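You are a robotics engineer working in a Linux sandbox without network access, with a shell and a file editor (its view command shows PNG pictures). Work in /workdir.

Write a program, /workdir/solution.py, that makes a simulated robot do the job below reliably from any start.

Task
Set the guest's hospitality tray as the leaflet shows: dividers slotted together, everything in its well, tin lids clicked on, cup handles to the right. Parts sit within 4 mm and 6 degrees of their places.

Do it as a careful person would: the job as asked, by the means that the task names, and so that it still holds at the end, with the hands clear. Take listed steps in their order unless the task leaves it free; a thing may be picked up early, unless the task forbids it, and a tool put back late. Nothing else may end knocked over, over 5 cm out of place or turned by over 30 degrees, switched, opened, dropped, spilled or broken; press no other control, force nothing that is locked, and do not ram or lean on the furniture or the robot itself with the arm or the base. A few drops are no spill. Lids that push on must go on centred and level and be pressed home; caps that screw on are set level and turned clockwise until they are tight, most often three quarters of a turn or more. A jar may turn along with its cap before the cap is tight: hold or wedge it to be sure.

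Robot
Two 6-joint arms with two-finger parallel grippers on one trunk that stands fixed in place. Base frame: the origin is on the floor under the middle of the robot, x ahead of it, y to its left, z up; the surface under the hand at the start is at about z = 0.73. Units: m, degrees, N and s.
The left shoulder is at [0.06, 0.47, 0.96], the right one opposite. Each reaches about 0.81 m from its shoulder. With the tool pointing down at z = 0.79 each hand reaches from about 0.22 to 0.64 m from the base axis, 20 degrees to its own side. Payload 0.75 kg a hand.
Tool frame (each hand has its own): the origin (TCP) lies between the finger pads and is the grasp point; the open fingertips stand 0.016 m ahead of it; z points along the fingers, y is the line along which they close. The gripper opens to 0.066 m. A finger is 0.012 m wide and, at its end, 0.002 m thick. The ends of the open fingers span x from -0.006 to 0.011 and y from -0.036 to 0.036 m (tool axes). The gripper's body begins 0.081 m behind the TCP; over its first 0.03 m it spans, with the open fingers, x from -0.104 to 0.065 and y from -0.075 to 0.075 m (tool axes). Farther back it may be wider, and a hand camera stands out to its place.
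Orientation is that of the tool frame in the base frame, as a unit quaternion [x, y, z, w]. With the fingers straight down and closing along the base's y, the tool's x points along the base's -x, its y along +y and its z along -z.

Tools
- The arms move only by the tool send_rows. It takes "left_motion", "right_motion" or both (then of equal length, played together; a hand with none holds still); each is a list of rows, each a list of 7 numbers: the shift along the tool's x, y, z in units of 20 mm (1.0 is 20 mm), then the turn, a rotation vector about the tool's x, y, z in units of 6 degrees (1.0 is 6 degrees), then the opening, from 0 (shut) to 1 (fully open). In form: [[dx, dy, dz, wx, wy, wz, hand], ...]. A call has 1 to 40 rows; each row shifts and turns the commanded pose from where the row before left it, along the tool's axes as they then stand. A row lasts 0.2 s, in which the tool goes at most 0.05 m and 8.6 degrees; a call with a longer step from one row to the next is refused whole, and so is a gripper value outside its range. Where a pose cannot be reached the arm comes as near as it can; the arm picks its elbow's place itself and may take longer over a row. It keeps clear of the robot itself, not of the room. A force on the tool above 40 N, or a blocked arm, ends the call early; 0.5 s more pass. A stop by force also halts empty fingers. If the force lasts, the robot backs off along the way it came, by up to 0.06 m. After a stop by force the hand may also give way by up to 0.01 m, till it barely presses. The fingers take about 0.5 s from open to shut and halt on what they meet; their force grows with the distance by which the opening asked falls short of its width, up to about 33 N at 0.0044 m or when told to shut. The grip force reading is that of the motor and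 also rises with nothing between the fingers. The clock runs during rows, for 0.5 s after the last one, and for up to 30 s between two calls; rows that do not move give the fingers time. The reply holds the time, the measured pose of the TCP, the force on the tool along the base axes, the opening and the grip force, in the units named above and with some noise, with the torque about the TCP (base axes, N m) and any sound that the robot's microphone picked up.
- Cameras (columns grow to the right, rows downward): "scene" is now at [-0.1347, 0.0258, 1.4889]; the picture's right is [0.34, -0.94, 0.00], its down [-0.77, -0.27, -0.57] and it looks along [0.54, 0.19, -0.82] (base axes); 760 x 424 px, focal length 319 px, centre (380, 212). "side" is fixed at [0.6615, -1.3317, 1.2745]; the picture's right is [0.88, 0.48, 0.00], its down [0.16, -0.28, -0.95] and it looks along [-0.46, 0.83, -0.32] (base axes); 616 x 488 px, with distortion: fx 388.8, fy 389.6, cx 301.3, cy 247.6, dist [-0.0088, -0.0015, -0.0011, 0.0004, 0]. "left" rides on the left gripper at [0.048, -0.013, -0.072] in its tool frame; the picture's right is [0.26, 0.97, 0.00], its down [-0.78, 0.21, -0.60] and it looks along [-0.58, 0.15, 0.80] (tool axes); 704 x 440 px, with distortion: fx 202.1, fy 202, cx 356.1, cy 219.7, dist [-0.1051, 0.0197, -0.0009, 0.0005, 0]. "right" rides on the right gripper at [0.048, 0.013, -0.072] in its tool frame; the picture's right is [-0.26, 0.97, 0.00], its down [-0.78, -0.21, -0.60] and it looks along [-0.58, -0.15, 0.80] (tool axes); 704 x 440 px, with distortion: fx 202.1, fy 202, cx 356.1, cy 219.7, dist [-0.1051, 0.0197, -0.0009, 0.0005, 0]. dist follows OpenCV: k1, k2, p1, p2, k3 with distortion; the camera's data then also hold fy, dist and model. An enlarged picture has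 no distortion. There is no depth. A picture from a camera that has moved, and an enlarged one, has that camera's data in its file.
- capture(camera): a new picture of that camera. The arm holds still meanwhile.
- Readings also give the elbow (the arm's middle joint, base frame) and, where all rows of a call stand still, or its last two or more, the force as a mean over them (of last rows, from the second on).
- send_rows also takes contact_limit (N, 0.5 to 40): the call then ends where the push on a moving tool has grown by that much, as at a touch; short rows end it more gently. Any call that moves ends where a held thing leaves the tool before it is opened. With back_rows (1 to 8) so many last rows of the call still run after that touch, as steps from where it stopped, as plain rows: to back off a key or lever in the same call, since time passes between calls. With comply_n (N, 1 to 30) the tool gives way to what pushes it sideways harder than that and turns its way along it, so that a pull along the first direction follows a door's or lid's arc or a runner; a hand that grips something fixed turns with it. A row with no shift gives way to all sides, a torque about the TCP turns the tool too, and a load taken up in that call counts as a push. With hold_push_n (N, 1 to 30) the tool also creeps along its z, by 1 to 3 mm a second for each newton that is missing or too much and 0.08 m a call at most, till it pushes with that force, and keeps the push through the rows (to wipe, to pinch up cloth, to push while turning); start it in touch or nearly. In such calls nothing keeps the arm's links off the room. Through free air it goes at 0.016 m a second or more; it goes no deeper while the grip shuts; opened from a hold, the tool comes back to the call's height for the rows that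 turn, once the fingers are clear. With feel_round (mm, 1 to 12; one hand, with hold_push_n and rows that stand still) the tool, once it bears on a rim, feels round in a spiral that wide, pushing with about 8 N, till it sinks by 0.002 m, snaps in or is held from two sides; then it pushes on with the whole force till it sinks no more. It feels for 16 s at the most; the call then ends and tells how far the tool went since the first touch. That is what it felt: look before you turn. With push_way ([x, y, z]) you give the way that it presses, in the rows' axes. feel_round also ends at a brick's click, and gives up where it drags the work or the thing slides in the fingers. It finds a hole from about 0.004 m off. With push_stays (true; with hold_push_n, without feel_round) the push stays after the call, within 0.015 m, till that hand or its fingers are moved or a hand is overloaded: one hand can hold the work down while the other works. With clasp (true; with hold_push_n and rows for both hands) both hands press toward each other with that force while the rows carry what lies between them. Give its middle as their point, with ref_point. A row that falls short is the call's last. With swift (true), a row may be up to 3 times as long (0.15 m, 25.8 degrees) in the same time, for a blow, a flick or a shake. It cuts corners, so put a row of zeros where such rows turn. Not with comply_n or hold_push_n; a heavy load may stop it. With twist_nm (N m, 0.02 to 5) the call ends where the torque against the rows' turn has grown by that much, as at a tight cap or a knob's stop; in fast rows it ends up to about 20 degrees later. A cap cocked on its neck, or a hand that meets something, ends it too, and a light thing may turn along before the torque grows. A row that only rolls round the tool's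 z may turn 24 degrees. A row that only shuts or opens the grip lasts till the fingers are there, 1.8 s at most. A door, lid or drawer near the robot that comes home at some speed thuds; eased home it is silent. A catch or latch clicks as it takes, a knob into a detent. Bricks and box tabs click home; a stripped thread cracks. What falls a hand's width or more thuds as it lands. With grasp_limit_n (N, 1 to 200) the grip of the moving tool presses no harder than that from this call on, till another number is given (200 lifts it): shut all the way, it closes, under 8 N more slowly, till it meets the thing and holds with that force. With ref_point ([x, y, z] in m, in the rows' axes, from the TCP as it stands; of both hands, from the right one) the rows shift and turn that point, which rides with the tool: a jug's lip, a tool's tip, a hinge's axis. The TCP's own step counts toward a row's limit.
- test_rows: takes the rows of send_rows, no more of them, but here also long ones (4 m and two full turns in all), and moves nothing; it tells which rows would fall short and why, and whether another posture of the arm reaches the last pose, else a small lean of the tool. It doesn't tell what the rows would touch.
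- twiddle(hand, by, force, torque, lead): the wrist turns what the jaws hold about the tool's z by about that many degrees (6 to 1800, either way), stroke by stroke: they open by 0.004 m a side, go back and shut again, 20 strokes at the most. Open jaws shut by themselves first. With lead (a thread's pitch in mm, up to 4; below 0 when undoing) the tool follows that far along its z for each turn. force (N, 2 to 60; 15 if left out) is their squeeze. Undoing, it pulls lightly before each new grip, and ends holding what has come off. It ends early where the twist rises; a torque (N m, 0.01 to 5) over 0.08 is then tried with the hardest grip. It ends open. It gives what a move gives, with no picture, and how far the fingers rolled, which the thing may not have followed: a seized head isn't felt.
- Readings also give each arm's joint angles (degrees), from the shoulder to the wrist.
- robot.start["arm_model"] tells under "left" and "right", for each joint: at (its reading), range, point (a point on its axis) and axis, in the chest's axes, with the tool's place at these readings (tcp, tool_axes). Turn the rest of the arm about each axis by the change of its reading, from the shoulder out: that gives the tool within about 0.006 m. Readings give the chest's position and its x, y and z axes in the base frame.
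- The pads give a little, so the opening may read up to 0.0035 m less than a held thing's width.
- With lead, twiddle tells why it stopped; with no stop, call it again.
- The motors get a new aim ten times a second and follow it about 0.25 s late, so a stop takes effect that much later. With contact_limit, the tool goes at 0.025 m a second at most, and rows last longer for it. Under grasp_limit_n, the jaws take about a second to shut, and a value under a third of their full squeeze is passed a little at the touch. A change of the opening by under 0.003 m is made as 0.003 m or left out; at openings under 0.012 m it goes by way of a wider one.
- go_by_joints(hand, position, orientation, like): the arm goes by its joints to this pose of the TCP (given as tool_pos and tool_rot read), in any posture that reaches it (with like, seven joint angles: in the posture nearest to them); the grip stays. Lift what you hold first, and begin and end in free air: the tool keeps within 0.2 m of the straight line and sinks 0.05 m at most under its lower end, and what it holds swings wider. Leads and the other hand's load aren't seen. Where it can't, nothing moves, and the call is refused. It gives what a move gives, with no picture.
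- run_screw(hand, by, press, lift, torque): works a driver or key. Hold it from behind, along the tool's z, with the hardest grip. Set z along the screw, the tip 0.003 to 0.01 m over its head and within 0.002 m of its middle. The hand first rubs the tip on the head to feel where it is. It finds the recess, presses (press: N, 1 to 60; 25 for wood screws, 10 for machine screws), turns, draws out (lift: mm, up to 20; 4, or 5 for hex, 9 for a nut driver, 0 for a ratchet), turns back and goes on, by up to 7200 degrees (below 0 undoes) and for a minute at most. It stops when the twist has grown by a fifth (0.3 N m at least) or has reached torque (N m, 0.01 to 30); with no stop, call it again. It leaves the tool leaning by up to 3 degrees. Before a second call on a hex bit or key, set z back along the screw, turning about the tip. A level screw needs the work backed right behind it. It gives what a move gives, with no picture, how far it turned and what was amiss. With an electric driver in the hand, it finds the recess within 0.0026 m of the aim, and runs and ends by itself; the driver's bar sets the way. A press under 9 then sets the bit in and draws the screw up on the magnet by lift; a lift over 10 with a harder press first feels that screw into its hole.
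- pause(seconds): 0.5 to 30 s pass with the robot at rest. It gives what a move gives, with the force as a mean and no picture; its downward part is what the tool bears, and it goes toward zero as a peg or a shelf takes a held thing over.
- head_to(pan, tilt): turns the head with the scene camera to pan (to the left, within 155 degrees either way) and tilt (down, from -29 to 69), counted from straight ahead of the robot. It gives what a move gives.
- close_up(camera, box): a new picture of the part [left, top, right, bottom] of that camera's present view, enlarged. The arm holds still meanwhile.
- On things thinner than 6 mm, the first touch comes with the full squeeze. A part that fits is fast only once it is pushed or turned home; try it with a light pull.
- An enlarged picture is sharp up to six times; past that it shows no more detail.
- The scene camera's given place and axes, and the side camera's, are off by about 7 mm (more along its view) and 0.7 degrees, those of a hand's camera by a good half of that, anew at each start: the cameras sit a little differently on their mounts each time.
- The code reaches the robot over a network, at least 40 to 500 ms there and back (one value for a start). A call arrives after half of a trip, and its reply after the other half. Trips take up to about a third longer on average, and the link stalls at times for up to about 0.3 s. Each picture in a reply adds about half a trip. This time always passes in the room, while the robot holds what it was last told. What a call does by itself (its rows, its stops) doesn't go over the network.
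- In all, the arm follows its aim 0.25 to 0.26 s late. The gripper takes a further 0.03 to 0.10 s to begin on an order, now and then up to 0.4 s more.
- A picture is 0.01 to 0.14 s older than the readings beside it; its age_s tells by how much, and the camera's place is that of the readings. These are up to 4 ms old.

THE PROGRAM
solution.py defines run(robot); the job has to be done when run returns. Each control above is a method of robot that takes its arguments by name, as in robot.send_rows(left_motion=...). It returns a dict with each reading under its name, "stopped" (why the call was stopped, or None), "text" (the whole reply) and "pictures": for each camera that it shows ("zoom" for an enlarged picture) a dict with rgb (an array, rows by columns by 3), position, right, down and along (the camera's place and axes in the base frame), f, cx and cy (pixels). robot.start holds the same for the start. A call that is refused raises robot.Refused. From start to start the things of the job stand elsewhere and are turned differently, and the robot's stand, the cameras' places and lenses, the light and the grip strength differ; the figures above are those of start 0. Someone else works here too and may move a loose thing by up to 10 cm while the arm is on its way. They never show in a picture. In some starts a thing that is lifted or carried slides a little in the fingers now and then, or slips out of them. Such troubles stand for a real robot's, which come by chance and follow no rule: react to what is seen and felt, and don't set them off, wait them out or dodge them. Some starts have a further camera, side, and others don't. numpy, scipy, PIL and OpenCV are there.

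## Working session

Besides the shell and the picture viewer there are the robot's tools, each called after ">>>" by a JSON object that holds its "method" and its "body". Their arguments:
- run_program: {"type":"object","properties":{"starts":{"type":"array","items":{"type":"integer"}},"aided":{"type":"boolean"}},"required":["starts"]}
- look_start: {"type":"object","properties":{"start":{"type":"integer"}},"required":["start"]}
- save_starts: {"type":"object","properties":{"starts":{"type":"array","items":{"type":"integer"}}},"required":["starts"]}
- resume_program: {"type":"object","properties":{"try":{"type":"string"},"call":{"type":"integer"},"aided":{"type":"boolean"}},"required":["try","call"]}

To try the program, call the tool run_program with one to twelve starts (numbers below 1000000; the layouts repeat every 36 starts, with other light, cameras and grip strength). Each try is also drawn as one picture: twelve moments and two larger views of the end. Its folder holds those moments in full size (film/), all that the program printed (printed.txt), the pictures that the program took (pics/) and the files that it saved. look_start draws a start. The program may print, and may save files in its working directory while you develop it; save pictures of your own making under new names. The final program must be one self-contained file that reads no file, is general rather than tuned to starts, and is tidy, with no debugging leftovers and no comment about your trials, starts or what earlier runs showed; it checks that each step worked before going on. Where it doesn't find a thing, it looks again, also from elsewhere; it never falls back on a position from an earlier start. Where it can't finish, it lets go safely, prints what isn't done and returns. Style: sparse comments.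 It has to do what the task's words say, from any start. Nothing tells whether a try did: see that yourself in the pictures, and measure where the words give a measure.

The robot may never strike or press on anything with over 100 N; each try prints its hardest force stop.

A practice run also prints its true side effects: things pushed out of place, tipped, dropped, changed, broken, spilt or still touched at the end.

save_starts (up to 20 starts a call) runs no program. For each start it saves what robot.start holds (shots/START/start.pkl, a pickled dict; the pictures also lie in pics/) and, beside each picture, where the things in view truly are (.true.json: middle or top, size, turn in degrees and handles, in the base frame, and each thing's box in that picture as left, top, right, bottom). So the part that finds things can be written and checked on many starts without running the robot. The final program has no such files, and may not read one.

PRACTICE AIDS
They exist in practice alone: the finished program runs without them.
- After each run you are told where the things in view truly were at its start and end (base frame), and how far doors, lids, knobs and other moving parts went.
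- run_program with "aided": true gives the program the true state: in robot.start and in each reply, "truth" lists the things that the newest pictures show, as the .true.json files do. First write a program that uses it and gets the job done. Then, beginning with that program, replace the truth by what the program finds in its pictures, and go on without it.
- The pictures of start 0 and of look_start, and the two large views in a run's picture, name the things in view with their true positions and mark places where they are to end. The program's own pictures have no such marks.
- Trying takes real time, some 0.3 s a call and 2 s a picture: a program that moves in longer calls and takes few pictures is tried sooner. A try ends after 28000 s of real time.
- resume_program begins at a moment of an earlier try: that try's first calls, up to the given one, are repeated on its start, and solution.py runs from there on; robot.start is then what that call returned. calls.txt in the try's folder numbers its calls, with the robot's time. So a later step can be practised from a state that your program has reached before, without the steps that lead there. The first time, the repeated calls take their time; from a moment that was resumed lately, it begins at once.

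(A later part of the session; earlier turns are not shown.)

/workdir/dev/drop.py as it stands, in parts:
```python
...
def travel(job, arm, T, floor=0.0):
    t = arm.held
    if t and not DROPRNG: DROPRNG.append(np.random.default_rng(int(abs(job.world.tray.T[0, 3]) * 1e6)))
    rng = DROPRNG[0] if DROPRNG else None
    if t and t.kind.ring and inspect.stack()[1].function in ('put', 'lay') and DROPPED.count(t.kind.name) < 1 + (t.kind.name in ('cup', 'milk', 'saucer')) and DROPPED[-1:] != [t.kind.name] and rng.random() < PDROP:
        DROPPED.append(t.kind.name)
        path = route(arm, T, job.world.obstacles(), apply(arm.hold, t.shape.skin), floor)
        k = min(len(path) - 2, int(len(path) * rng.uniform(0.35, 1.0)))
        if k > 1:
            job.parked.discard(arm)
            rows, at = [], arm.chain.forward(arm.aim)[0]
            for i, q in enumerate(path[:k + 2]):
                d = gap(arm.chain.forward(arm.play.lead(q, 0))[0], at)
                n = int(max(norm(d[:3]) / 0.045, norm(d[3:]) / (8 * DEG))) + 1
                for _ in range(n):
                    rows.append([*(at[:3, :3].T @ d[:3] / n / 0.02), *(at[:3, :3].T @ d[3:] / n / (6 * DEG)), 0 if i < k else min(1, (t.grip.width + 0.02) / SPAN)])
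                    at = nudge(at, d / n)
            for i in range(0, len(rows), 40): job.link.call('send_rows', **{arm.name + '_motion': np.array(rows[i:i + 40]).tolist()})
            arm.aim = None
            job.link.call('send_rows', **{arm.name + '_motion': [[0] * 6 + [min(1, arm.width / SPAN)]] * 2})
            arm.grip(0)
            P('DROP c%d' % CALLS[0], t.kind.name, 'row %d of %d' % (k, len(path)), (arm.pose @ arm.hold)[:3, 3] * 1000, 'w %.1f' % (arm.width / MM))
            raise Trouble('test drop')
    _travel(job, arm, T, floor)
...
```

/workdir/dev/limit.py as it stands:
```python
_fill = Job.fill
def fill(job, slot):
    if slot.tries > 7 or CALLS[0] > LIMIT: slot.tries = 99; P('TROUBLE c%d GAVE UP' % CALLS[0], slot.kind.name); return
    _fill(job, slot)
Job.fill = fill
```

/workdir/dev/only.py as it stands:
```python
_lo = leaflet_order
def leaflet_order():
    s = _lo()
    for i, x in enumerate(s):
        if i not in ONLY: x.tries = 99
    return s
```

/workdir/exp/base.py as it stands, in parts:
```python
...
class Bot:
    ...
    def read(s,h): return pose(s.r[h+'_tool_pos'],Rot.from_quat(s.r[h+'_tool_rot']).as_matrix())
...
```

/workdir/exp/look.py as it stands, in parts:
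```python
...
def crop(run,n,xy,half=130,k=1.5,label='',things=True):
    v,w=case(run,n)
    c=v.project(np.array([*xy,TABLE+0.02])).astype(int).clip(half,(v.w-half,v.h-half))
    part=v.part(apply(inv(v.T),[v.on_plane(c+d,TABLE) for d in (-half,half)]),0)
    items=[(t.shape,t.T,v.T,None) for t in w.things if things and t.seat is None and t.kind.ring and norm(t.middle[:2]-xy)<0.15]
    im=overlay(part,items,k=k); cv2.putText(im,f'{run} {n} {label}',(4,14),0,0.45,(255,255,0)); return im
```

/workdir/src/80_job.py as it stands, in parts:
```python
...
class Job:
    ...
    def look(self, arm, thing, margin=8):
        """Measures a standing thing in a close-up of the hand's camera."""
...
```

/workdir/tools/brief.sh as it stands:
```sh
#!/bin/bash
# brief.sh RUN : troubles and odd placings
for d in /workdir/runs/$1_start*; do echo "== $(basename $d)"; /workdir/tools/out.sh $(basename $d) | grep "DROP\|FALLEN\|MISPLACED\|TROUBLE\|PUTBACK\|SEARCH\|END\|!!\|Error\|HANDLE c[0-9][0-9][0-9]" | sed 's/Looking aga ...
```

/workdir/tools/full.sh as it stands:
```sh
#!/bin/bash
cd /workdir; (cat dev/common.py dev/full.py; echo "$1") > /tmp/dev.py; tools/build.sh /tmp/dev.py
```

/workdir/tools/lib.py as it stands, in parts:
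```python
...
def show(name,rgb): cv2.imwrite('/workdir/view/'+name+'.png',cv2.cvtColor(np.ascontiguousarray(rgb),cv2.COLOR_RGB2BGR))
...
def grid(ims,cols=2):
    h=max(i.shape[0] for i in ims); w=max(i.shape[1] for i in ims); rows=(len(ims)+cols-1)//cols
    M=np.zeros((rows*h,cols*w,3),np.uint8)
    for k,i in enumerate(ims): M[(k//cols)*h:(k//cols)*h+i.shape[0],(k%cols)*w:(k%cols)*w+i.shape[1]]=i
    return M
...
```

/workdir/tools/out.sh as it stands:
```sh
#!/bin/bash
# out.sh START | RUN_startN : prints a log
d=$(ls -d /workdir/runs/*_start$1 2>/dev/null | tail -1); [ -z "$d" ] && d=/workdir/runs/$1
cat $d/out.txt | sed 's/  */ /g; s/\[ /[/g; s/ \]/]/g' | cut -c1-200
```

```bash
cd /workdir && sed -i 's/if t and t.kind.ring and inspect/if t and inspect/' dev/drop.py && tools/full.sh "LIMIT=900
ONLY=(0,1)
PDROP=0.55
$(cat dev/limit.py dev/only.py dev/drop.py)"
```

```text
2692 solution.py
```

>>> {"method": "run_program", "body": {"starts": [59,1,2,4,5,6,7,8]}}

```text
start 59: the program ran to its end; ended at 163 s after 133 calls; force stops 0; side effects: none; picture: runs/041_start59/film.png
truly, at the start (base frame, m): hospitality tray middle [0.473, -0.025, 0.743], turned -93.0 degrees; long divider middle [0.639, -0.027, 0.751], turned -91.0 degrees; short divider middle [0.463, -0.257, 0.751], turned 0.0 degrees; strong coffee capsule middle [0.323, -0.422, 0.744], turned -9.0 degrees; strong coffee capsule middle [0.388, -0.446, 0.744], turned 3.0 degrees; mild coffee capsule middle [0.68, -0.332, 0.744], turned 147.0 degrees; mild coffee capsule middle [0.417, -0.508, 0.744], turned -19.0 degrees; milk portion middle [0.487, -0.495, 0.743], turned -82.0 degrees; milk portion middle [0.384, -0.382, 0.743], turned -91.0 degrees; green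 tea tin middle [0.635, -0.443, 0.76], turned 152.0 degrees; breakfast tea tin middle [0.578, -0.338, 0.76], turned 61.0 degrees; sugar bowl middle [0.726, 0.363, 0.753], turned -178.0 degrees; sugar bowl lid middle [0.516, 0.447, 0.744], turned 49.0 degrees; saucer middle [0.389, 0.243, 0.74], turned -89.0 degrees; coffee cup middle [0.549, 0.209, 0.758], turned 4.0 degrees; saucer middle [0.389, 0.428, 0.74], turned -103.0 degrees
truly, at the end (base frame, m): hospitality tray middle [0.473, -0.025, 0.743], turned -93.0 degrees; long divider middle [0.367, -0.018, 0.758], turned -93.0 degrees; short divider middle [0.463, -0.257, 0.751], turned 0.0 degrees; strong coffee capsule middle [0.323, -0.422, 0.744], turned -9.0 degrees; strong coffee capsule middle [0.388, -0.446, 0.744], turned 3.0 degrees; mild coffee capsule middle [0.68, -0.332, 0.744], turned 147.0 degrees; mild coffee capsule middle [0.417, -0.508, 0.744], turned -19.0 degrees; milk portion middle [0.487, -0.495, 0.743], turned -82.0 degrees; milk portion middle [0.384, -0.382, 0.743], turned -91.0 degrees; green tea tin middle [0.635, -0.443, 0.76], turned 152.0 degrees; breakfast tea tin middle [0.578, -0.338, 0.76], turned 61.0 degrees; sugar bowl middle [0.726, 0.363, 0.753], turned -178.0 degrees; sugar bowl lid middle [0.516, 0.447, 0.744], turned 49.0 degrees; saucer middle [0.389, 0.243, 0.74], turned -89.0 degrees; coffee cup middle [0.549, 0.209, 0.758], turned 4.0 degrees; saucer middle [0.389, 0.428, 0.74], turned -103.0 degrees

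start 1: the program ran to its end; ended at 455 s after 360 calls; force stops 0; side effects: none; picture: runs/041_start1/film.png
truly, at the start (base frame, m): hospitality tray middle [0.412, 0.018, 0.743], turned -91.0 degrees; long divider middle [0.571, -0.002, 0.751], turned -83.0 degrees; short divider middle [0.455, -0.205, 0.751], turned 7.0 degrees; strong coffee capsule middle [0.402, -0.402, 0.744], turned -178.0 degrees; strong coffee capsule middle [0.299, -0.383, 0.744], turned -99.0 degrees; mild coffee capsule middle [0.328, -0.291, 0.744], turned -52.0 degrees; mild coffee capsule middle [0.599, -0.208, 0.744], turned 6.0 degrees; milk portion middle [0.356, -0.469, 0.743], turned 5.0 degrees; milk portion middle [0.464, -0.454, 0.743], turned 108.0 degrees; green tea tin middle [0.643, -0.33, 0.76], turned 74.0 degrees; breakfast tea tin middle [0.565, -0.344, 0.76], turned -107.0 degrees; sugar bowl middle [0.648, 0.423, 0.753], turned 11.0 degrees; sugar bowl lid middle [0.542, 0.49, 0.744], turned 130.0 degrees; saucer middle [0.349, 0.318, 0.74], turned -97.0 degrees; coffee cup middle [0.477, 0.25, 0.758], turned -4.0 degrees; saucer middle [0.361, 0.526, 0.74], turned -96.0 degrees
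truly, at the end (base frame, m): hospitality tray middle [0.412, 0.018, 0.743], turned -91.0 degrees; long divider middle [0.426, 0.018, 0.755], turned -91.0 degrees; short divider middle [0.441, -0.095, 0.772], turned 1.0 degrees; strong coffee capsule middle [0.402, -0.402, 0.744], turned -178.0 degrees; strong coffee capsule middle [0.299, -0.383, 0.744], turned -99.0 degrees; mild coffee capsule middle [0.328, -0.291, 0.744], turned -52.0 degrees; mild coffee capsule middle [0.599, -0.208, 0.744], turned 6.0 degrees; milk portion middle [0.356, -0.469, 0.743], turned 5.0 degrees; milk portion middle [0.464, -0.454, 0.743], turned 108.0 degrees; green tea tin middle [0.643, -0.33, 0.76], turned 74.0 degrees; breakfast tea tin middle [0.565, -0.344, 0.76], turned -107.0 degrees; sugar bowl middle [0.648, 0.423, 0.753], turned 11.0 degrees; sugar bowl lid middle [0.542, 0.49, 0.744], turned 130.0 degrees; saucer middle [0.349, 0.318, 0.74], turned -97.0 degrees; coffee cup middle [0.477, 0.25, 0.758], turned -4.0 degrees; saucer middle [0.361, 0.526, 0.74], turned -96.0 degrees
Not done: short divider, strong capsule, strong capsule, mild capsule, mild capsule, milk, milk, green tin, red tin, sugar bowl, green lid, red lid, sugar lid, saucer, saucer, cup, cup, bottle, bottle

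start 2: the program ran to its end; ended at 464 s after 381 calls; force stops 0; side effects: none; picture: runs/041_start2/film.png
truly, at the start (base frame, m): hospitality tray middle [0.385, 0.016, 0.743], turned 95.0 degrees; long divider middle [0.578, 0.011, 0.751], turned -89.0 degrees; short divider middle [0.411, -0.208, 0.751], turned -2.0 degrees; strong coffee capsule middle [0.286, -0.276, 0.744], turned 117.0 degrees; strong coffee capsule middle [0.706, -0.25, 0.744], turned 98.0 degrees; mild coffee capsule middle [0.607, -0.265, 0.744], turned 56.0 degrees; mild coffee capsule middle [0.403, -0.267, 0.744], turned 24.0 degrees; milk portion middle [0.304, -0.348, 0.743], turned 27.0 degrees; milk portion middle [0.366, -0.334, 0.743], turned 3.0 degrees; green tea tin middle [0.538, -0.423, 0.76], turned -68.0 degrees; breakfast tea tin middle [0.532, -0.327, 0.76], turned 75.0 degrees; sugar bowl middle [0.619, 0.478, 0.753], turned 124.0 degrees; sugar bowl lid middle [0.456, 0.461, 0.744], turned -148.0 degrees; saucer middle [0.35, 0.296, 0.74], turned -89.0 degrees; coffee cup middle [0.483, 0.262, 0.758], turned 10.0 degrees; saucer middle [0.341, 0.465, 0.74], turned -89.0 degrees
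truly, at the end (base frame, m): hospitality tray middle [0.385, 0.016, 0.743], turned 95.0 degrees; long divider middle [0.371, 0.014, 0.755], turned 95.0 degrees; short divider middle [0.433, 0.068, 0.766], turned -159.0 degrees; strong coffee capsule middle [0.286, -0.276, 0.744], turned 117.0 degrees; strong coffee capsule middle [0.706, -0.25, 0.744], turned 98.0 degrees; mild coffee capsule middle [0.607, -0.265, 0.744], turned 56.0 degrees; mild coffee capsule middle [0.403, -0.267, 0.744], turned 24.0 degrees; milk portion middle [0.304, -0.348, 0.743], turned 27.0 degrees; milk portion middle [0.366, -0.334, 0.743], turned 3.0 degrees; green tea tin middle [0.538, -0.423, 0.76], turned -68.0 degrees; breakfast tea tin middle [0.532, -0.327, 0.76], turned 75.0 degrees; sugar bowl middle [0.619, 0.478, 0.753], turned 124.0 degrees; sugar bowl lid middle [0.456, 0.461, 0.744], turned -148.0 degrees; saucer middle [0.35, 0.296, 0.74], turned -89.0 degrees; coffee cup middle [0.483, 0.262, 0.758], turned 10.0 degrees; saucer middle [0.341, 0.465, 0.74], turned -89.0 degrees
Not done: short divider, strong capsule, strong capsule, mild capsule, mild capsule, milk, milk, green tin, red tin, sugar bowl, green lid, red lid, sugar lid, saucer, saucer, cup, cup, bottle, bottle

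start 4: the program ran to its end; ended at 659 s after 415 calls; force stops 0; side effects: none; picture: runs/041_start4/film.png
truly, at the start (base frame, m): hospitality tray middle [0.418, -0.076, 0.743], turned -89.0 degrees; long divider middle [0.594, -0.087, 0.751], turned -92.0 degrees; short divider middle [0.409, -0.292, 0.751], turned -1.0 degrees; strong coffee capsule middle [0.506, -0.517, 0.744], turned 43.0 degrees; strong coffee capsule middle [0.608, -0.305, 0.744], turned 171.0 degrees; mild coffee capsule middle [0.362, -0.555, 0.744], turned 20.0 degrees; mild coffee capsule middle [0.309, -0.384, 0.744], turned 93.0 degrees; milk portion middle [0.403, -0.46, 0.743], turned -5.0 degrees; milk portion middle [0.706, -0.365, 0.743], turned 58.0 degrees; green tea tin middle [0.669, -0.443, 0.76], turned -164.0 degrees; breakfast tea tin middle [0.527, -0.351, 0.76], turned -89.0 degrees; sugar bowl middle [0.579, 0.259, 0.753], turned 8.0 degrees; sugar bowl lid middle [0.593, 0.399, 0.744], turned -140.0 degrees; saucer middle [0.331, 0.235, 0.74], turned -90.0 degrees; coffee cup middle [0.455, 0.157, 0.758], turned 9.0 degrees; saucer middle [0.339, 0.397, 0.74], turned 29.0 degrees
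truly, at the end (base frame, m): hospitality tray middle [0.465, 0.002, 0.743], turned -77.0 degrees; long divider middle [0.479, 0.006, 0.764], turned -76.0 degrees; short divider middle [0.533, -0.442, 0.742], turned -5.0 degrees; strong coffee capsule middle [0.506, -0.517, 0.744], turned 43.0 degrees; strong coffee capsule middle [0.608, -0.305, 0.744], turned 171.0 degrees; mild coffee capsule middle [0.362, -0.555, 0.744], turned 20.0 degrees; mild coffee capsule middle [0.309, -0.384, 0.744], turned 93.0 degrees; milk portion middle [0.403, -0.46, 0.743], turned -5.0 degrees; milk portion middle [0.706, -0.365, 0.743], turned 58.0 degrees; green tea tin middle [0.669, -0.443, 0.76], turned -164.0 degrees; breakfast tea tin middle [0.527, -0.351, 0.76], turned -89.0 degrees; sugar bowl middle [0.579, 0.259, 0.753], turned 8.0 degrees; sugar bowl lid middle [0.593, 0.399, 0.744], turned -140.0 degrees; saucer middle [0.331, 0.235, 0.74], turned -90.0 degrees; coffee cup middle [0.444, 0.208, 0.758], turned 5.0 degrees; saucer middle [0.339, 0.397, 0.74], turned 29.0 degrees
Not done: long divider, short divider, strong capsule, strong capsule, mild capsule, mild capsule, milk, milk, green tin, red tin, sugar bowl, green lid, red lid, sugar lid, saucer, saucer, cup, cup, bottle, bottle

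start 5: the program ran to its end; ended at 201 s after 202 calls; force stops 0; side effects: none; picture: runs/041_start5/film.png
truly, at the start (base frame, m): hospitality tray middle [0.436, 0.009, 0.743], turned -89.0 degrees; long divider middle [0.583, 0.025, 0.751], turned -90.0 degrees; short divider middle [0.402, -0.214, 0.751], turned -1.0 degrees; strong coffee capsule middle [0.349, -0.462, 0.744], turned 61.0 degrees; strong coffee capsule middle [0.607, -0.438, 0.744], turned 120.0 degrees; mild coffee capsule middle [0.641, -0.311, 0.744], turned -136.0 degrees; mild coffee capsule middle [0.273, -0.432, 0.744], turned 155.0 degrees; milk portion middle [0.358, -0.323, 0.743], turned -141.0 degrees; milk portion middle [0.662, -0.229, 0.743], turned -151.0 degrees; green tea tin middle [0.532, -0.36, 0.76], turned -78.0 degrees; breakfast tea tin middle [0.529, -0.276, 0.76], turned -98.0 degrees; sugar bowl middle [0.634, 0.444, 0.753], turned 84.0 degrees; sugar bowl lid middle [0.545, 0.469, 0.744], turned 177.0 degrees; saucer middle [0.332, 0.292, 0.74], turned -90.0 degrees; coffee cup middle [0.514, 0.265, 0.758], turned 1.0 degrees; saucer middle [0.33, 0.529, 0.74], turned 173.0 degrees
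truly, at the end (base frame, m): hospitality tray middle [0.436, 0.009, 0.743], turned -89.0 degrees; long divider middle [0.45, 0.011, 0.755], turned -89.0 degrees; short divider middle [0.439, -0.072, 0.755], turned 1.0 degrees; strong coffee capsule middle [0.349, -0.462, 0.744], turned 61.0 degrees; strong coffee capsule middle [0.607, -0.438, 0.744], turned 120.0 degrees; mild coffee capsule middle [0.641, -0.311, 0.744], turned -136.0 degrees; mild coffee capsule middle [0.273, -0.432, 0.744], turned 155.0 degrees; milk portion middle [0.358, -0.323, 0.743], turned -141.0 degrees; milk portion middle [0.662, -0.229, 0.743], turned -151.0 degrees; green tea tin middle [0.532, -0.36, 0.76], turned -78.0 degrees; breakfast tea tin middle [0.529, -0.276, 0.76], turned -98.0 degrees; sugar bowl middle [0.634, 0.444, 0.753], turned 84.0 degrees; sugar bowl lid middle [0.545, 0.469, 0.744], turned 177.0 degrees; saucer middle [0.332, 0.292, 0.74], turned -90.0 degrees; coffee cup middle [0.514, 0.265, 0.758], turned 1.0 degrees; saucer middle [0.33, 0.529, 0.74], turned 173.0 degrees
Not done: strong capsule, strong capsule, mild capsule, mild capsule, milk, milk, green tin, red tin, sugar bowl, green lid, red lid, sugar lid, saucer, saucer, cup, cup, bottle, bottle

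start 6: the program ran to its end; ended at 670 s after 412 calls; force stops 0; side effects: none; picture: runs/041_start6/film.png
truly, at the start (base frame, m): hospitality tray middle [0.401, -0.045, 0.743], turned -90.0 degrees; long divider middle [0.577, -0.017, 0.751], turned -97.0 degrees; short divider middle [0.418, -0.289, 0.751], turned 1.0 degrees; strong coffee capsule middle [0.292, -0.333, 0.744], turned 71.0 degrees; strong coffee capsule middle [0.284, -0.503, 0.744], turned -136.0 degrees; mild coffee capsule middle [0.356, -0.532, 0.744], turned -22.0 degrees; mild coffee capsule middle [0.66, -0.418, 0.744], turned -102.0 degrees; milk portion middle [0.529, -0.357, 0.743], turned -92.0 degrees; milk portion middle [0.357, -0.402, 0.743], turned -100.0 degrees; green tea tin middle [0.535, -0.429, 0.76], turned -96.0 degrees; breakfast tea tin middle [0.567, -0.273, 0.76], turned 26.0 degrees; sugar bowl middle [0.556, 0.461, 0.753], turned 107.0 degrees; sugar bowl lid middle [0.597, 0.313, 0.744], turned -2.0 degrees; saucer middle [0.316, 0.246, 0.74], turned -77.0 degrees; coffee cup middle [0.448, 0.208, 0.758], turned 13.0 degrees; saucer middle [0.327, 0.405, 0.74], turned -35.0 degrees
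truly, at the end (base frame, m): hospitality tray middle [0.401, -0.045, 0.743], turned -90.0 degrees; long divider middle [0.538, -0.019, 0.732], turned -93.0 degrees; short divider middle [0.421, -0.177, 0.758], turned 0.0 degrees; strong coffee capsule middle [0.292, -0.333, 0.744], turned 71.0 degrees; strong coffee capsule middle [0.284, -0.503, 0.744], turned -136.0 degrees; mild coffee capsule middle [0.356, -0.532, 0.744], turned -22.0 degrees; mild coffee capsule middle [0.66, -0.418, 0.744], turned -102.0 degrees; milk portion middle [0.529, -0.357, 0.743], turned -92.0 degrees; milk portion middle [0.357, -0.402, 0.743], turned -100.0 degrees; green tea tin middle [0.535, -0.429, 0.76], turned -96.0 degrees; breakfast tea tin middle [0.567, -0.273, 0.76], turned 26.0 degrees; sugar bowl middle [0.556, 0.461, 0.753], turned 107.0 degrees; sugar bowl lid middle [0.597, 0.313, 0.744], turned -2.0 degrees; saucer middle [0.316, 0.246, 0.74], turned -77.0 degrees; coffee cup middle [0.448, 0.208, 0.758], turned 13.0 degrees; saucer middle [0.327, 0.405, 0.74], turned -35.0 degrees
Not done: long divider, short divider, strong capsule, strong capsule, mild capsule, mild capsule, milk, milk, green tin, red tin, sugar bowl, green lid, red lid, sugar lid, saucer, saucer, cup, cup, bottle, bottle

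start 7: the program ran to its end; ended at 1195 s after 986 calls; force stops 0; side effects: none; picture: runs/041_start7/film.png
truly, at the start (base frame, m): hospitality tray middle [0.462, -0.035, 0.743], turned -93.0 degrees; long divider middle [0.628, -0.011, 0.751], turned -96.0 degrees; short divider middle [0.463, -0.257, 0.751], turned 0.0 degrees; strong coffee capsule middle [0.385, -0.34, 0.744], turned 127.0 degrees; strong coffee capsule middle [0.406, -0.473, 0.744], turned 53.0 degrees; mild coffee capsule middle [0.442, -0.407, 0.744], turned 171.0 degrees; mild coffee capsule middle [0.676, -0.336, 0.744], turned -15.0 degrees; milk portion middle [0.666, -0.266, 0.743], turned -178.0 degrees; milk portion middle [0.328, -0.418, 0.743], turned 25.0 degrees; green tea tin middle [0.678, -0.45, 0.76], turned 41.0 degrees; breakfast tea tin middle [0.6, -0.357, 0.76], turned -62.0 degrees; sugar bowl middle [0.718, 0.282, 0.753], turned -2.0 degrees; sugar bowl lid middle [0.611, 0.394, 0.744], turned -92.0 degrees; saucer middle [0.391, 0.395, 0.74], turned 175.0 degrees; coffee cup middle [0.544, 0.211, 0.758], turned 9.0 degrees; saucer middle [0.759, 0.424, 0.74], turned -118.0 degrees
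truly, at the end (base frame, m): hospitality tray middle [0.462, -0.035, 0.743], turned -93.0 degrees; long divider middle [0.534, -0.018, 0.752], turned -95.0 degrees; short divider middle [0.461, -0.257, 0.751], turned 1.0 degrees; strong coffee capsule middle [0.385, -0.34, 0.744], turned 127.0 degrees; strong coffee capsule middle [0.406, -0.473, 0.744], turned 53.0 degrees; mild coffee capsule middle [0.442, -0.407, 0.744], turned 171.0 degrees; mild coffee capsule middle [0.676, -0.336, 0.744], turned -15.0 degrees; milk portion middle [0.666, -0.266, 0.743], turned -178.0 degrees; milk portion middle [0.328, -0.418, 0.743], turned 25.0 degrees; green tea tin middle [0.678, -0.45, 0.76], turned 41.0 degrees; breakfast tea tin middle [0.6, -0.357, 0.76], turned -62.0 degrees; sugar bowl middle [0.718, 0.282, 0.753], turned -2.0 degrees; sugar bowl lid middle [0.611, 0.394, 0.744], turned -92.0 degrees; saucer middle [0.391, 0.395, 0.74], turned 175.0 degrees; coffee cup middle [0.544, 0.211, 0.758], turned 9.0 degrees; saucer middle [0.759, 0.424, 0.74], turned -118.0 degrees
Not done: long divider, short divider, strong capsule, strong capsule, mild capsule, mild capsule, milk, milk, green tin, red tin, sugar bowl, green lid, red lid, sugar lid, saucer, saucer, cup, cup, bottle, bottle

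start 8: the program ran to its end; ended at 398 s after 305 calls; force stops 0; side effects: none; picture: runs/041_start8/film.png
truly, at the start (base frame, m): hospitality tray middle [0.424, 0.014, 0.743], turned -86.0 degrees; long divider middle [0.594, 0.017, 0.751], turned -91.0 degrees; short divider middle [0.413, -0.207, 0.751], turned 0.0 degrees; strong coffee capsule middle [0.266, -0.054, 0.744], turned 14.0 degrees; strong coffee capsule middle [0.664, -0.293, 0.744], turned -44.0 degrees; mild coffee capsule middle [0.591, -0.262, 0.744], turned -171.0 degrees; mild coffee capsule middle [0.308, -0.385, 0.744], turned -41.0 degrees; milk portion middle [0.548, -0.361, 0.743], turned 100.0 degrees; milk portion middle [0.627, -0.447, 0.743], turned -159.0 degrees; green tea tin middle [0.539, -0.43, 0.76], turned 94.0 degrees; breakfast tea tin middle [0.451, -0.345, 0.76], turned -99.0 degrees; sugar bowl middle [0.655, 0.494, 0.753], turned 94.0 degrees; sugar bowl lid middle [0.493, 0.499, 0.744], turned -30.0 degrees; saucer middle [0.348, 0.305, 0.74], turned 83.0 degrees; coffee cup middle [0.483, 0.262, 0.758], turned 10.0 degrees; saucer middle [0.376, 0.482, 0.74], turned 0.0 degrees
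truly, at the end (base frame, m): hospitality tray middle [0.424, 0.013, 0.743], turned -86.0 degrees; long divider middle [0.438, 0.015, 0.755], turned -86.0 degrees; short divider middle [0.426, -0.048, 0.771], turned -6.0 degrees; strong coffee capsule middle [0.266, -0.054, 0.744], turned 14.0 degrees; strong coffee capsule middle [0.664, -0.293, 0.744], turned -44.0 degrees; mild coffee capsule middle [0.591, -0.262, 0.744], turned -171.0 degrees; mild coffee capsule middle [0.308, -0.385, 0.744], turned -41.0 degrees; milk portion middle [0.548, -0.361, 0.743], turned 100.0 degrees; milk portion middle [0.627, -0.447, 0.743], turned -159.0 degrees; green tea tin middle [0.539, -0.43, 0.76], turned 94.0 degrees; breakfast tea tin middle [0.451, -0.345, 0.76], turned -99.0 degrees; sugar bowl middle [0.655, 0.494, 0.753], turned 94.0 degrees; sugar bowl lid middle [0.493, 0.499, 0.744], turned -30.0 degrees; saucer middle [0.348, 0.305, 0.74], turned 83.0 degrees; coffee cup middle [0.483, 0.262, 0.758], turned 10.0 degrees; saucer middle [0.376, 0.482, 0.74], turned 0.0 degrees
Not done: short divider, strong capsule, strong capsule, mild capsule, mild capsule, milk, milk, green tin, red tin, sugar bowl, green lid, red lid, sugar lid, saucer, saucer, cup, cup, bottle, bottle
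```

```bash
cd /workdir && tools/brief.sh 041 22 | grep -v HANDLE; tools/out.sh 041_start59 | tail -22
```

```text
== 041_start1

DROP c78 long divider row 12 of 14 [424.5 10.62 768.88] w 0.0
c78 test drop.
 FALLEN c93 long divider 0.97 [430.29 8.25 757.13] tilt 90
DROP c198 short divider row 9 of 14 [414.56 -79.91 812.41] w 0.0
c198 test drop.
c222 the slot of the short divider is not to be seen. (+5)
c353 GAVE UP short divider
c360 Not done: short divider, strong capsule, strong capsule, mild capsule, mild capsule, milk, milk, green ti
END c360 real 692 cpu 76
== 041_start2

DROP c81 long divider row 13 of 18 [403.38 -1.57 778.45] w 0.0
c81 test drop.
 FALLEN c95 long divider 0.77 [447.85 -17.66 757.01] tilt 91
DROP c202 short divider row 27 of 43 [421.71 69.19 870.24] w 0.0
c202 test drop.
c230 the slot of the short divider is not to be seen. (+5)
c374 GAVE UP short divider
c381 Not done: short divider, strong capsule, strong capsule, mild capsule, mild capsule, milk, milk, green ti
END c381 real 702 cpu 76
== 041_start4

DROP c69 long divider row 14 of 16 [436.75 -75.85 771.58] w 0.0
c69 test drop.
 FALLEN c83 long divider 0.86 [454.43 -107.51 754.35] tilt 142
c87 the long divider is out of reach.
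 FALLEN c101 long divider 0.84 [454.46 -112.34 754.63] tilt 142
c104 the long divider is out of reach.
 FALLEN c118 long divider 0.84 [454.83 -111.84 754.13] tilt 142
 FALLEN c121 long divider 0.79 [494.98 -181.6 742.24] tilt 54
c124 the long divider is not where it was.
 FALLEN c139 long divider 0.80 [475.37 -95. 755.17] tilt 141
 FALLEN c142 long divider 0.46 [499.9 -203.42 751.27] tilt 52
c147 the long divider is not where it was.
 FALLEN c161 long divider 0.86 [493.54 -40.13 751.54] tilt 141
c164 the long divider is out of reach.
 FALLEN c179 long divider 0.79 [489.03 -36.9 756.39] tilt 140
 FALLEN c184 long divider 0.44 [515.84 -137.94 729.15] tilt 73
c184 the long divider is out of reach.
 FALLEN c198 long divider 0.85 [493.39 -39.31 751.57] tilt 140
c198 GAVE UP long divider
c238 the tray is not where it was.
 FALLEN c252 long divider 0.84 [502.06 10.2 752.73] tilt 39
== 041_start5

c202 Not done: strong capsule, strong capsule, mild capsule, mild capsule, milk, milk, green tin, red tin, sug
END c202 real 343 cpu 21
== 041_start59

DROP c62 long divider row 13 of 17 [486.59 -19.17 776.58] w 0.0
c62 test drop.
 FALLEN c76 long divider 0.80 [520.64 -6.59 752.68] tilt 91
 traced(Job, 'judge', lambda job, r, arm, thing, slot: P(' PLACED' if slot.thing or slot not in job.world.slot
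AttributeError: 'NoneType' object has no attribute 'thing'
END c133 real 282 cpu 25
== 041_start6

DROP c66 long divider row 9 of 16 [484.39 -24.81 773.1] w 0.0
c66 test drop.
 FALLEN c80 long divider 0.91 [539.38 -21.81 731.11] tilt 90
c87 the long divider is out of reach.
 FALLEN c103 long divider 0.91 [539.38 -21.81 731.18] tilt 90
 FALLEN c111 long divider 0.73 [541.13 -20.4 729.32] tilt 89
c111 the long divider is out of reach.
 FALLEN c127 long divider 0.97 [527.24 -19.7 745.4] tilt 93
 FALLEN c133 long divider 0.54 [543.52 -83.98 744.27] tilt 124
c133 what looked like the long divider is something else.
 FALLEN c149 long divider 0.89 [524.25 -18.98 748.54] tilt 92
 FALLEN c154 long divider 0.51 [571.95 -46.22 728.11] tilt 90
c154 what looked like the long divider is something else.
 FALLEN c169 long divider 0.67 [523.06 59.36 758.51] tilt 75
 FALLEN c185 long divider 0.63 [562.15 -21.95 752.46] tilt 53
c193 the long divider is not where it was.
 FALLEN c208 long divider 0.61 [524.16 60.67 751.56] tilt 85
 FALLEN c214 long divider 0.52 [588.15 -7.71 730.1] tilt 122
c214 what looked like the long divider is something else.
c228 GAVE UP long divider
DROP c259 short divider row 6 of 8 [404.76 -127.14 795.14] w 0.0
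== 041_start7

DROP c59 long divider row 10 of 15 [508.47 -32.94 777.23] w 0.0
c59 test drop.
 FALLEN c73 long divider 0.87 [552.59 6.06 755.91] tilt 137
c80 the long divider is out of reach.
 FALLEN c94 long divider 0.87 [554.1 6.05 760.19] tilt 43
 FALLEN c111 long divider 0.79 [623.17 -42.43 745.93] tilt 121
c111 the long divider is out of reach.
 FALLEN c125 long divider 0.86 [552.43 5.16 755.97] tilt 137
c132 the long divider is out of reach.
 FALLEN c147 long divider 0.88 [552.45 5.56 756.] tilt 137
c153 the long divider is out of reach.
 FALLEN c167 long divider 0.87 [552.56 6.04 755.94] tilt 137
c173 the long divider is out of reach.
 FALLEN c187 long divider 0.86 [552.85 6.45 755.68] tilt 137
c193 the long divider is out of reach.
 FALLEN c207 long divider 0.86 [552.68 6.85 755.92] tilt 137
c207 GAVE UP long divider
c546 the short divider does not go in.
PUTBACK c573
 FALLEN c582 long divider 0.97 [558.98 7.32 757.22] tilt 137
DROP c614 short divider row 3 of 7 [473.79 -190.41 791.63] w 0.0
== 041_start8

DROP c133 short divider row 11 of 14 [437.4 -71.11 807.47] w 0.0
c133 test drop.
 FALLEN c147 short divider 0.78 [583.44 15.4 755.82] tilt 45
c154 the short divider is out of reach.
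 FALLEN c169 short divider 0.75 [586.07 17.74 752.92] tilt 135
c185 the short divider is out of reach.
 FALLEN c200 short divider 0.77 [581.62 13.88 758.29] tilt 44
c206 the short divider is out of reach.
 FALLEN c221 short divider 0.76 [581.97 15.81 757.92] tilt 44
c226 the short divider is out of reach.
 FALLEN c241 short divider 0.60 [580.5 15.35 756.53] tilt 136
 FALLEN c247 short divider 0.91 [591. 9.42 746.16] tilt 50
c262 the left arm has met something.
 FALLEN c276 short divider 0.78 [584.87 15.93 754.8] tilt 44
c282 the short divider is out of reach.
 FALLEN c298 short divider 0.61 [578.49 14.9 758.48] tilt 136
c298 GAVE UP short divider
 FALLEN c305 short divider 0.75 [582.02 15.83 755.32] tilt 44
c305 Not done: short divider, strong capsule, strong capsule, mild capsule, mild capsule, milk, milk, green ti
END c305 real 646 cpu 117
 ~~~~~~~~~~~^^^^^^^^^^^^^^^^^^^^^^^^^^^^^^^^^^^^^^^^^^^^^^^^
 File "solution.py", line 2447, in noting
 step(arm, *arguments)
 ~~~~^^^^^^^^^^^^^^^^^
 File "solution.py", line 2568, in put
 LAST[0] = arm.held; P('PUT c%d' % CALLS[0], slot.kind.name, slot.seat[:3, 3] * 1000, 'tilt %.0f' % (tilt_of(slot.seat) / DEG)); _put(job, arm, slot)
 ~~~~^^^^^^^^^^^^^^^^
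 File "solution.py", line 2294, in put
 return self.inspect(arm, thing, slot)
 ~~~~~~~~~~~~^^^^^^^^^^^^^^^^^^
 File "solution.py", line 2378, in inspect
 self.judge(arm, thing, slot)
 ~~~~~~~~~~^^^^^^^^^^^^^^^^^^
 File "solution.py", line 2552, in g
 r = f(self, *a, **k); after(self, r, *a, **k); return r
 ~~~~~^^^^^^^^^^^^^^^^^^
 File "solution.py", line 2558, in <lambda>
 traced(Job, 'judge', lambda job, r, arm, thing, slot: P(' PLACED' if slot.thing or slot not in job.world.slots and slot.base.thing else ' MISPLACED', 'c%d' % CALLS[0], slot.kind.name, mmdeg(gap(inv(j
 ^^^^^^^^^^^^^^^
AttributeError: 'NoneType' object has no attribute 'thing'

END c133 real 282 cpu 25
```

```bash
cd /workdir && cat exp/look.py exp/board.py; ls runs/041_start1 | grep -v fit | tr '\n' ' '
```

```text
exec(open('exp/fallen.py').read().split("if __name__")[0])
def crop(run,n,xy,half=130,k=1.5,label='',things=True):
    v,w=case(run,n)
    c=v.project(np.array([*xy,TABLE+0.02])).astype(int).clip(half,(v.w-half,v.h-half))
    part=v.part(apply(inv(v.T),[v.on_plane(c+d,TABLE) for d in (-half,half)]),0)
    items=[(t.shape,t.T,v.T,None) for t in w.things if things and t.seat is None and t.kind.ring and norm(t.middle[:2]-xy)<0.15]
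    im=overlay(part,items,k=k); cv2.putText(im,f'{run} {n} {label}',(4,14),0,0.45,(255,255,0)); return im
exec(open('/workdir/exp/look.py').read())
run,n,name=sys.argv[1],int(sys.argv[2]),sys.argv[3]+' divider'
v,w=case(run,n); kind=KINDS[name]; w.things=[t for t in w.things if t.kind is not kind]
b=View(pickle.load(open(f'runs/{run}/pano.pkl','rb')))
t0=time.time(); t,r=fit_board(unexplained(v,w.things,b),kind,w.things,0.5,-0.05,TABLE+0.012)
print(r,t and (t.T.round(3),apply(t.T,t.shape.skin)[[0,1,2,3,-4,-3,-2,-1],2]),time.time()-t0)
show('a',draw(v,t.shape,t.T,'',300)[250:650])
job=Job(FakeRobot(int(run.split('start')[1]))); job.world=w; w.link=job.link; w.things.append(t); w.take_stock()
slot=[s for s in w.slots if s.kind is kind][0]
t0=time.time(); print('direct',job.choose(t,t.T,slot)[:1])
for stop in job.stopovers(t,slot): print((stop.seat[:2,3]*1000).round(),stop.seat[1,2].round(),'%.1f %.1f'%(job.choose(t,t.T,stop)[0],job.choose(t,w.goal(stop),slot)[0]))
print(time.time()-t0)
calls.txt film film.png out.txt pano.pkl pano213.pkl pano237.pkl pano259.pkl pano284.pkl pano307.pkl pano330.pkl pano353.pkl pano360.pkl pano93.pkl pics printed.txt solution.py steps.pkl world.pkl world213.pkl world237.pkl world259.pkl world284.pkl world307.pkl world330.pkl world353.pkl world360.pkl world93.pkl 
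```

```bash
cd /workdir && cat > /tmp/a.py <<'E'
exec(open('/workdir/exp/look.py').read())
ims=[]
for run,n,xy in (('041_start1',213,(0.44,-0.05)),('041_start2',381,(0.42,0.03)),('041_start4',83,(0.45,-0.1)),('041_start6',80,(0.5,-0.02)),('041_start7',73,(0.52,0)),('041_start8',147,(0.45,-0.02))):
    ims.append(crop(run,n,xy,290,0.9,things=False)[60:460])
show('a',grid(ims,3))
E
python /tmp/a.py
```

```text
(no output)
```

View /workdir/view/a.png

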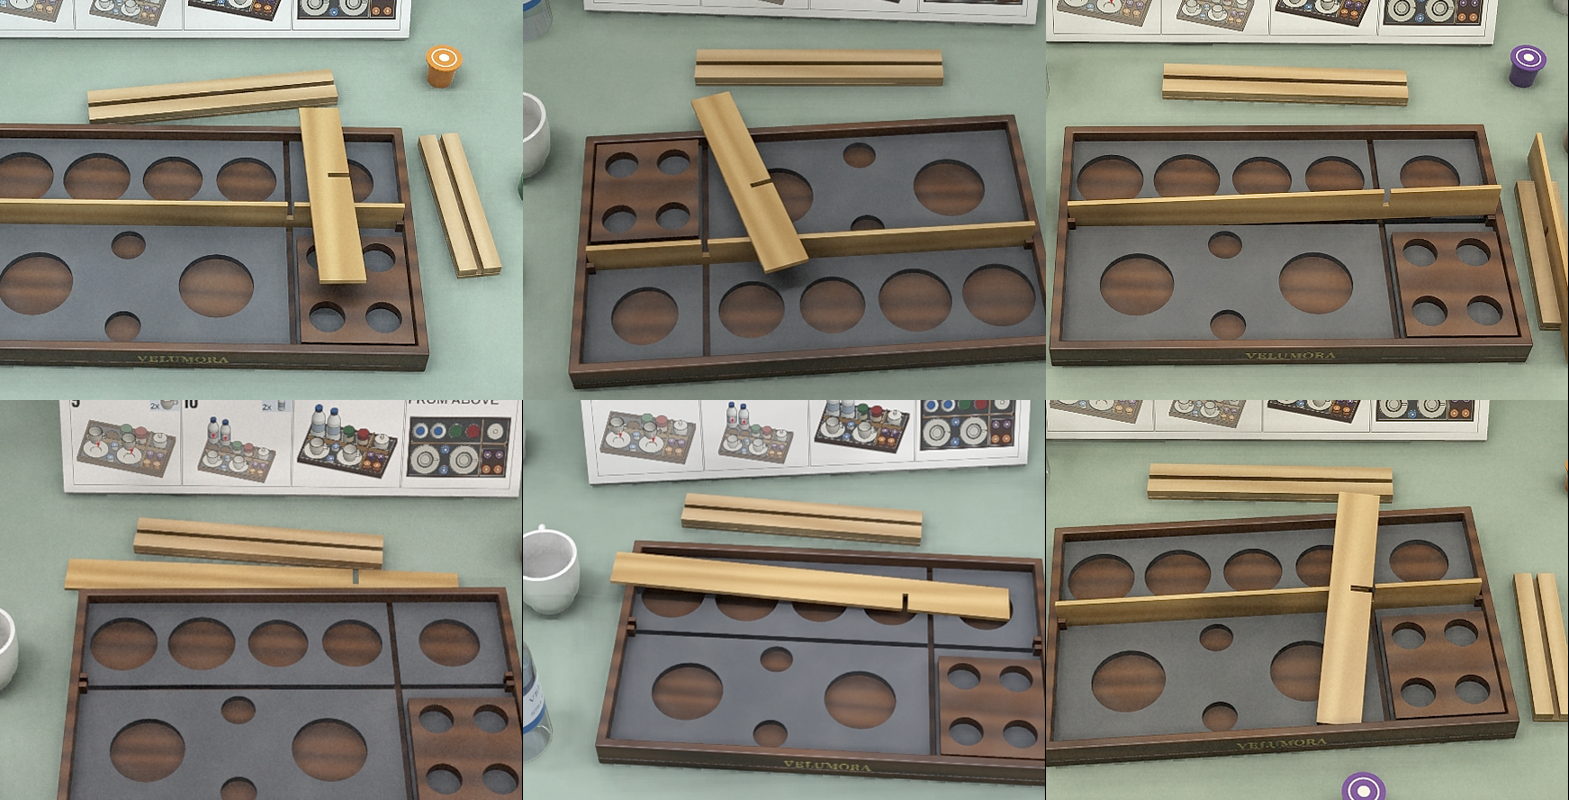

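```bash
cd /workdir && for r in $(ls runs | cut -d_ -f1 | sort -u | tail -12); do n=$(cat runs/${r}_start*/out.txt 2>/dev/null | grep -c "^DROP"); echo "$r drops $n"; done; for d in runs/03[5-9]_start*; do grep -q "^DROP" $d/out.txt && { echo "== $d: $(grep '^DROP\|GAVE UP' $d/out.txt | sed 's/ row.*//; s/TROUBLE //; s/DROP c[0-9]* /v/; s/c[0-9]* GAVE UP /X:/' | tr '\n' ',')"; }; done; grep -l "left the tool" runs/*/out.txt | while read f; do echo "$f $(grep -B40 -m1 'left the tool' $f | grep '^PICK\|^PUT' | tail -1 | cut -c1-40)"; done
```

```text
030 drops 0
031 drops 0
032 drops 0
033 drops 0
034 drops 0
035 drops 0
036 drops 0
037 drops 0
038 drops 0
039 drops 14
040 drops 0
041 drops 12
== runs/039_start1: vstrong capsule,vsaucer,X:saucer,X:saucer,
== runs/039_start20: vmilk,X:milk,X:milk,X:sugar bowl,vgreen lid,X:green lid,vsaucer,X:saucer,X:cup,X:bottle,
== runs/039_start30: vstrong capsule,vmild capsule,vgreen tin,X:green tin,X:sugar bowl,vred lid,X:red lid,X:saucer,X:cup,vbottle,X:bottle,
== runs/039_start7: vmilk,vsugar bowl,vsaucer,X:saucer,vbottle,X:bottle,
runs/024_start9/out.txt PICK c272 saucer left [286.85 266.54 730
runs/029_start5/out.txt PICK c379 bottle left [689.21 333.79 730
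runs/036_start42/out.txt PUT c1321 saucer [-116.    -44.75    7.5
runs/036_start43/out.txt PUT c1507 cup [-116.    -44.75   15.25]
runs/037_start20/out.txt PICK c800 red lid right [513.62 -76.79 7
runs/037_start30/out.txt PICK c598 green lid right [490.87 -67.63
runs/039_start20/out.txt PUT c993 sugar bowl [ 24.   -44.75   7.5
runs/040_start37/out.txt PUT c1231 cup [-116.    -44.75   15.25] 
runs/040_start39/out.txt PUT c907 sugar lid [128.    59.25  46.95
runs/040_start43/out.txt PUT c989 sugar bowl [128.    59.25   7.5
runs/040_start59/out.txt PUT c65 long divider [ 0.   14.3   7.55]
runs/040_start68/out.txt PUT c1132 bottle [-76.    59.25   7.55] 
```

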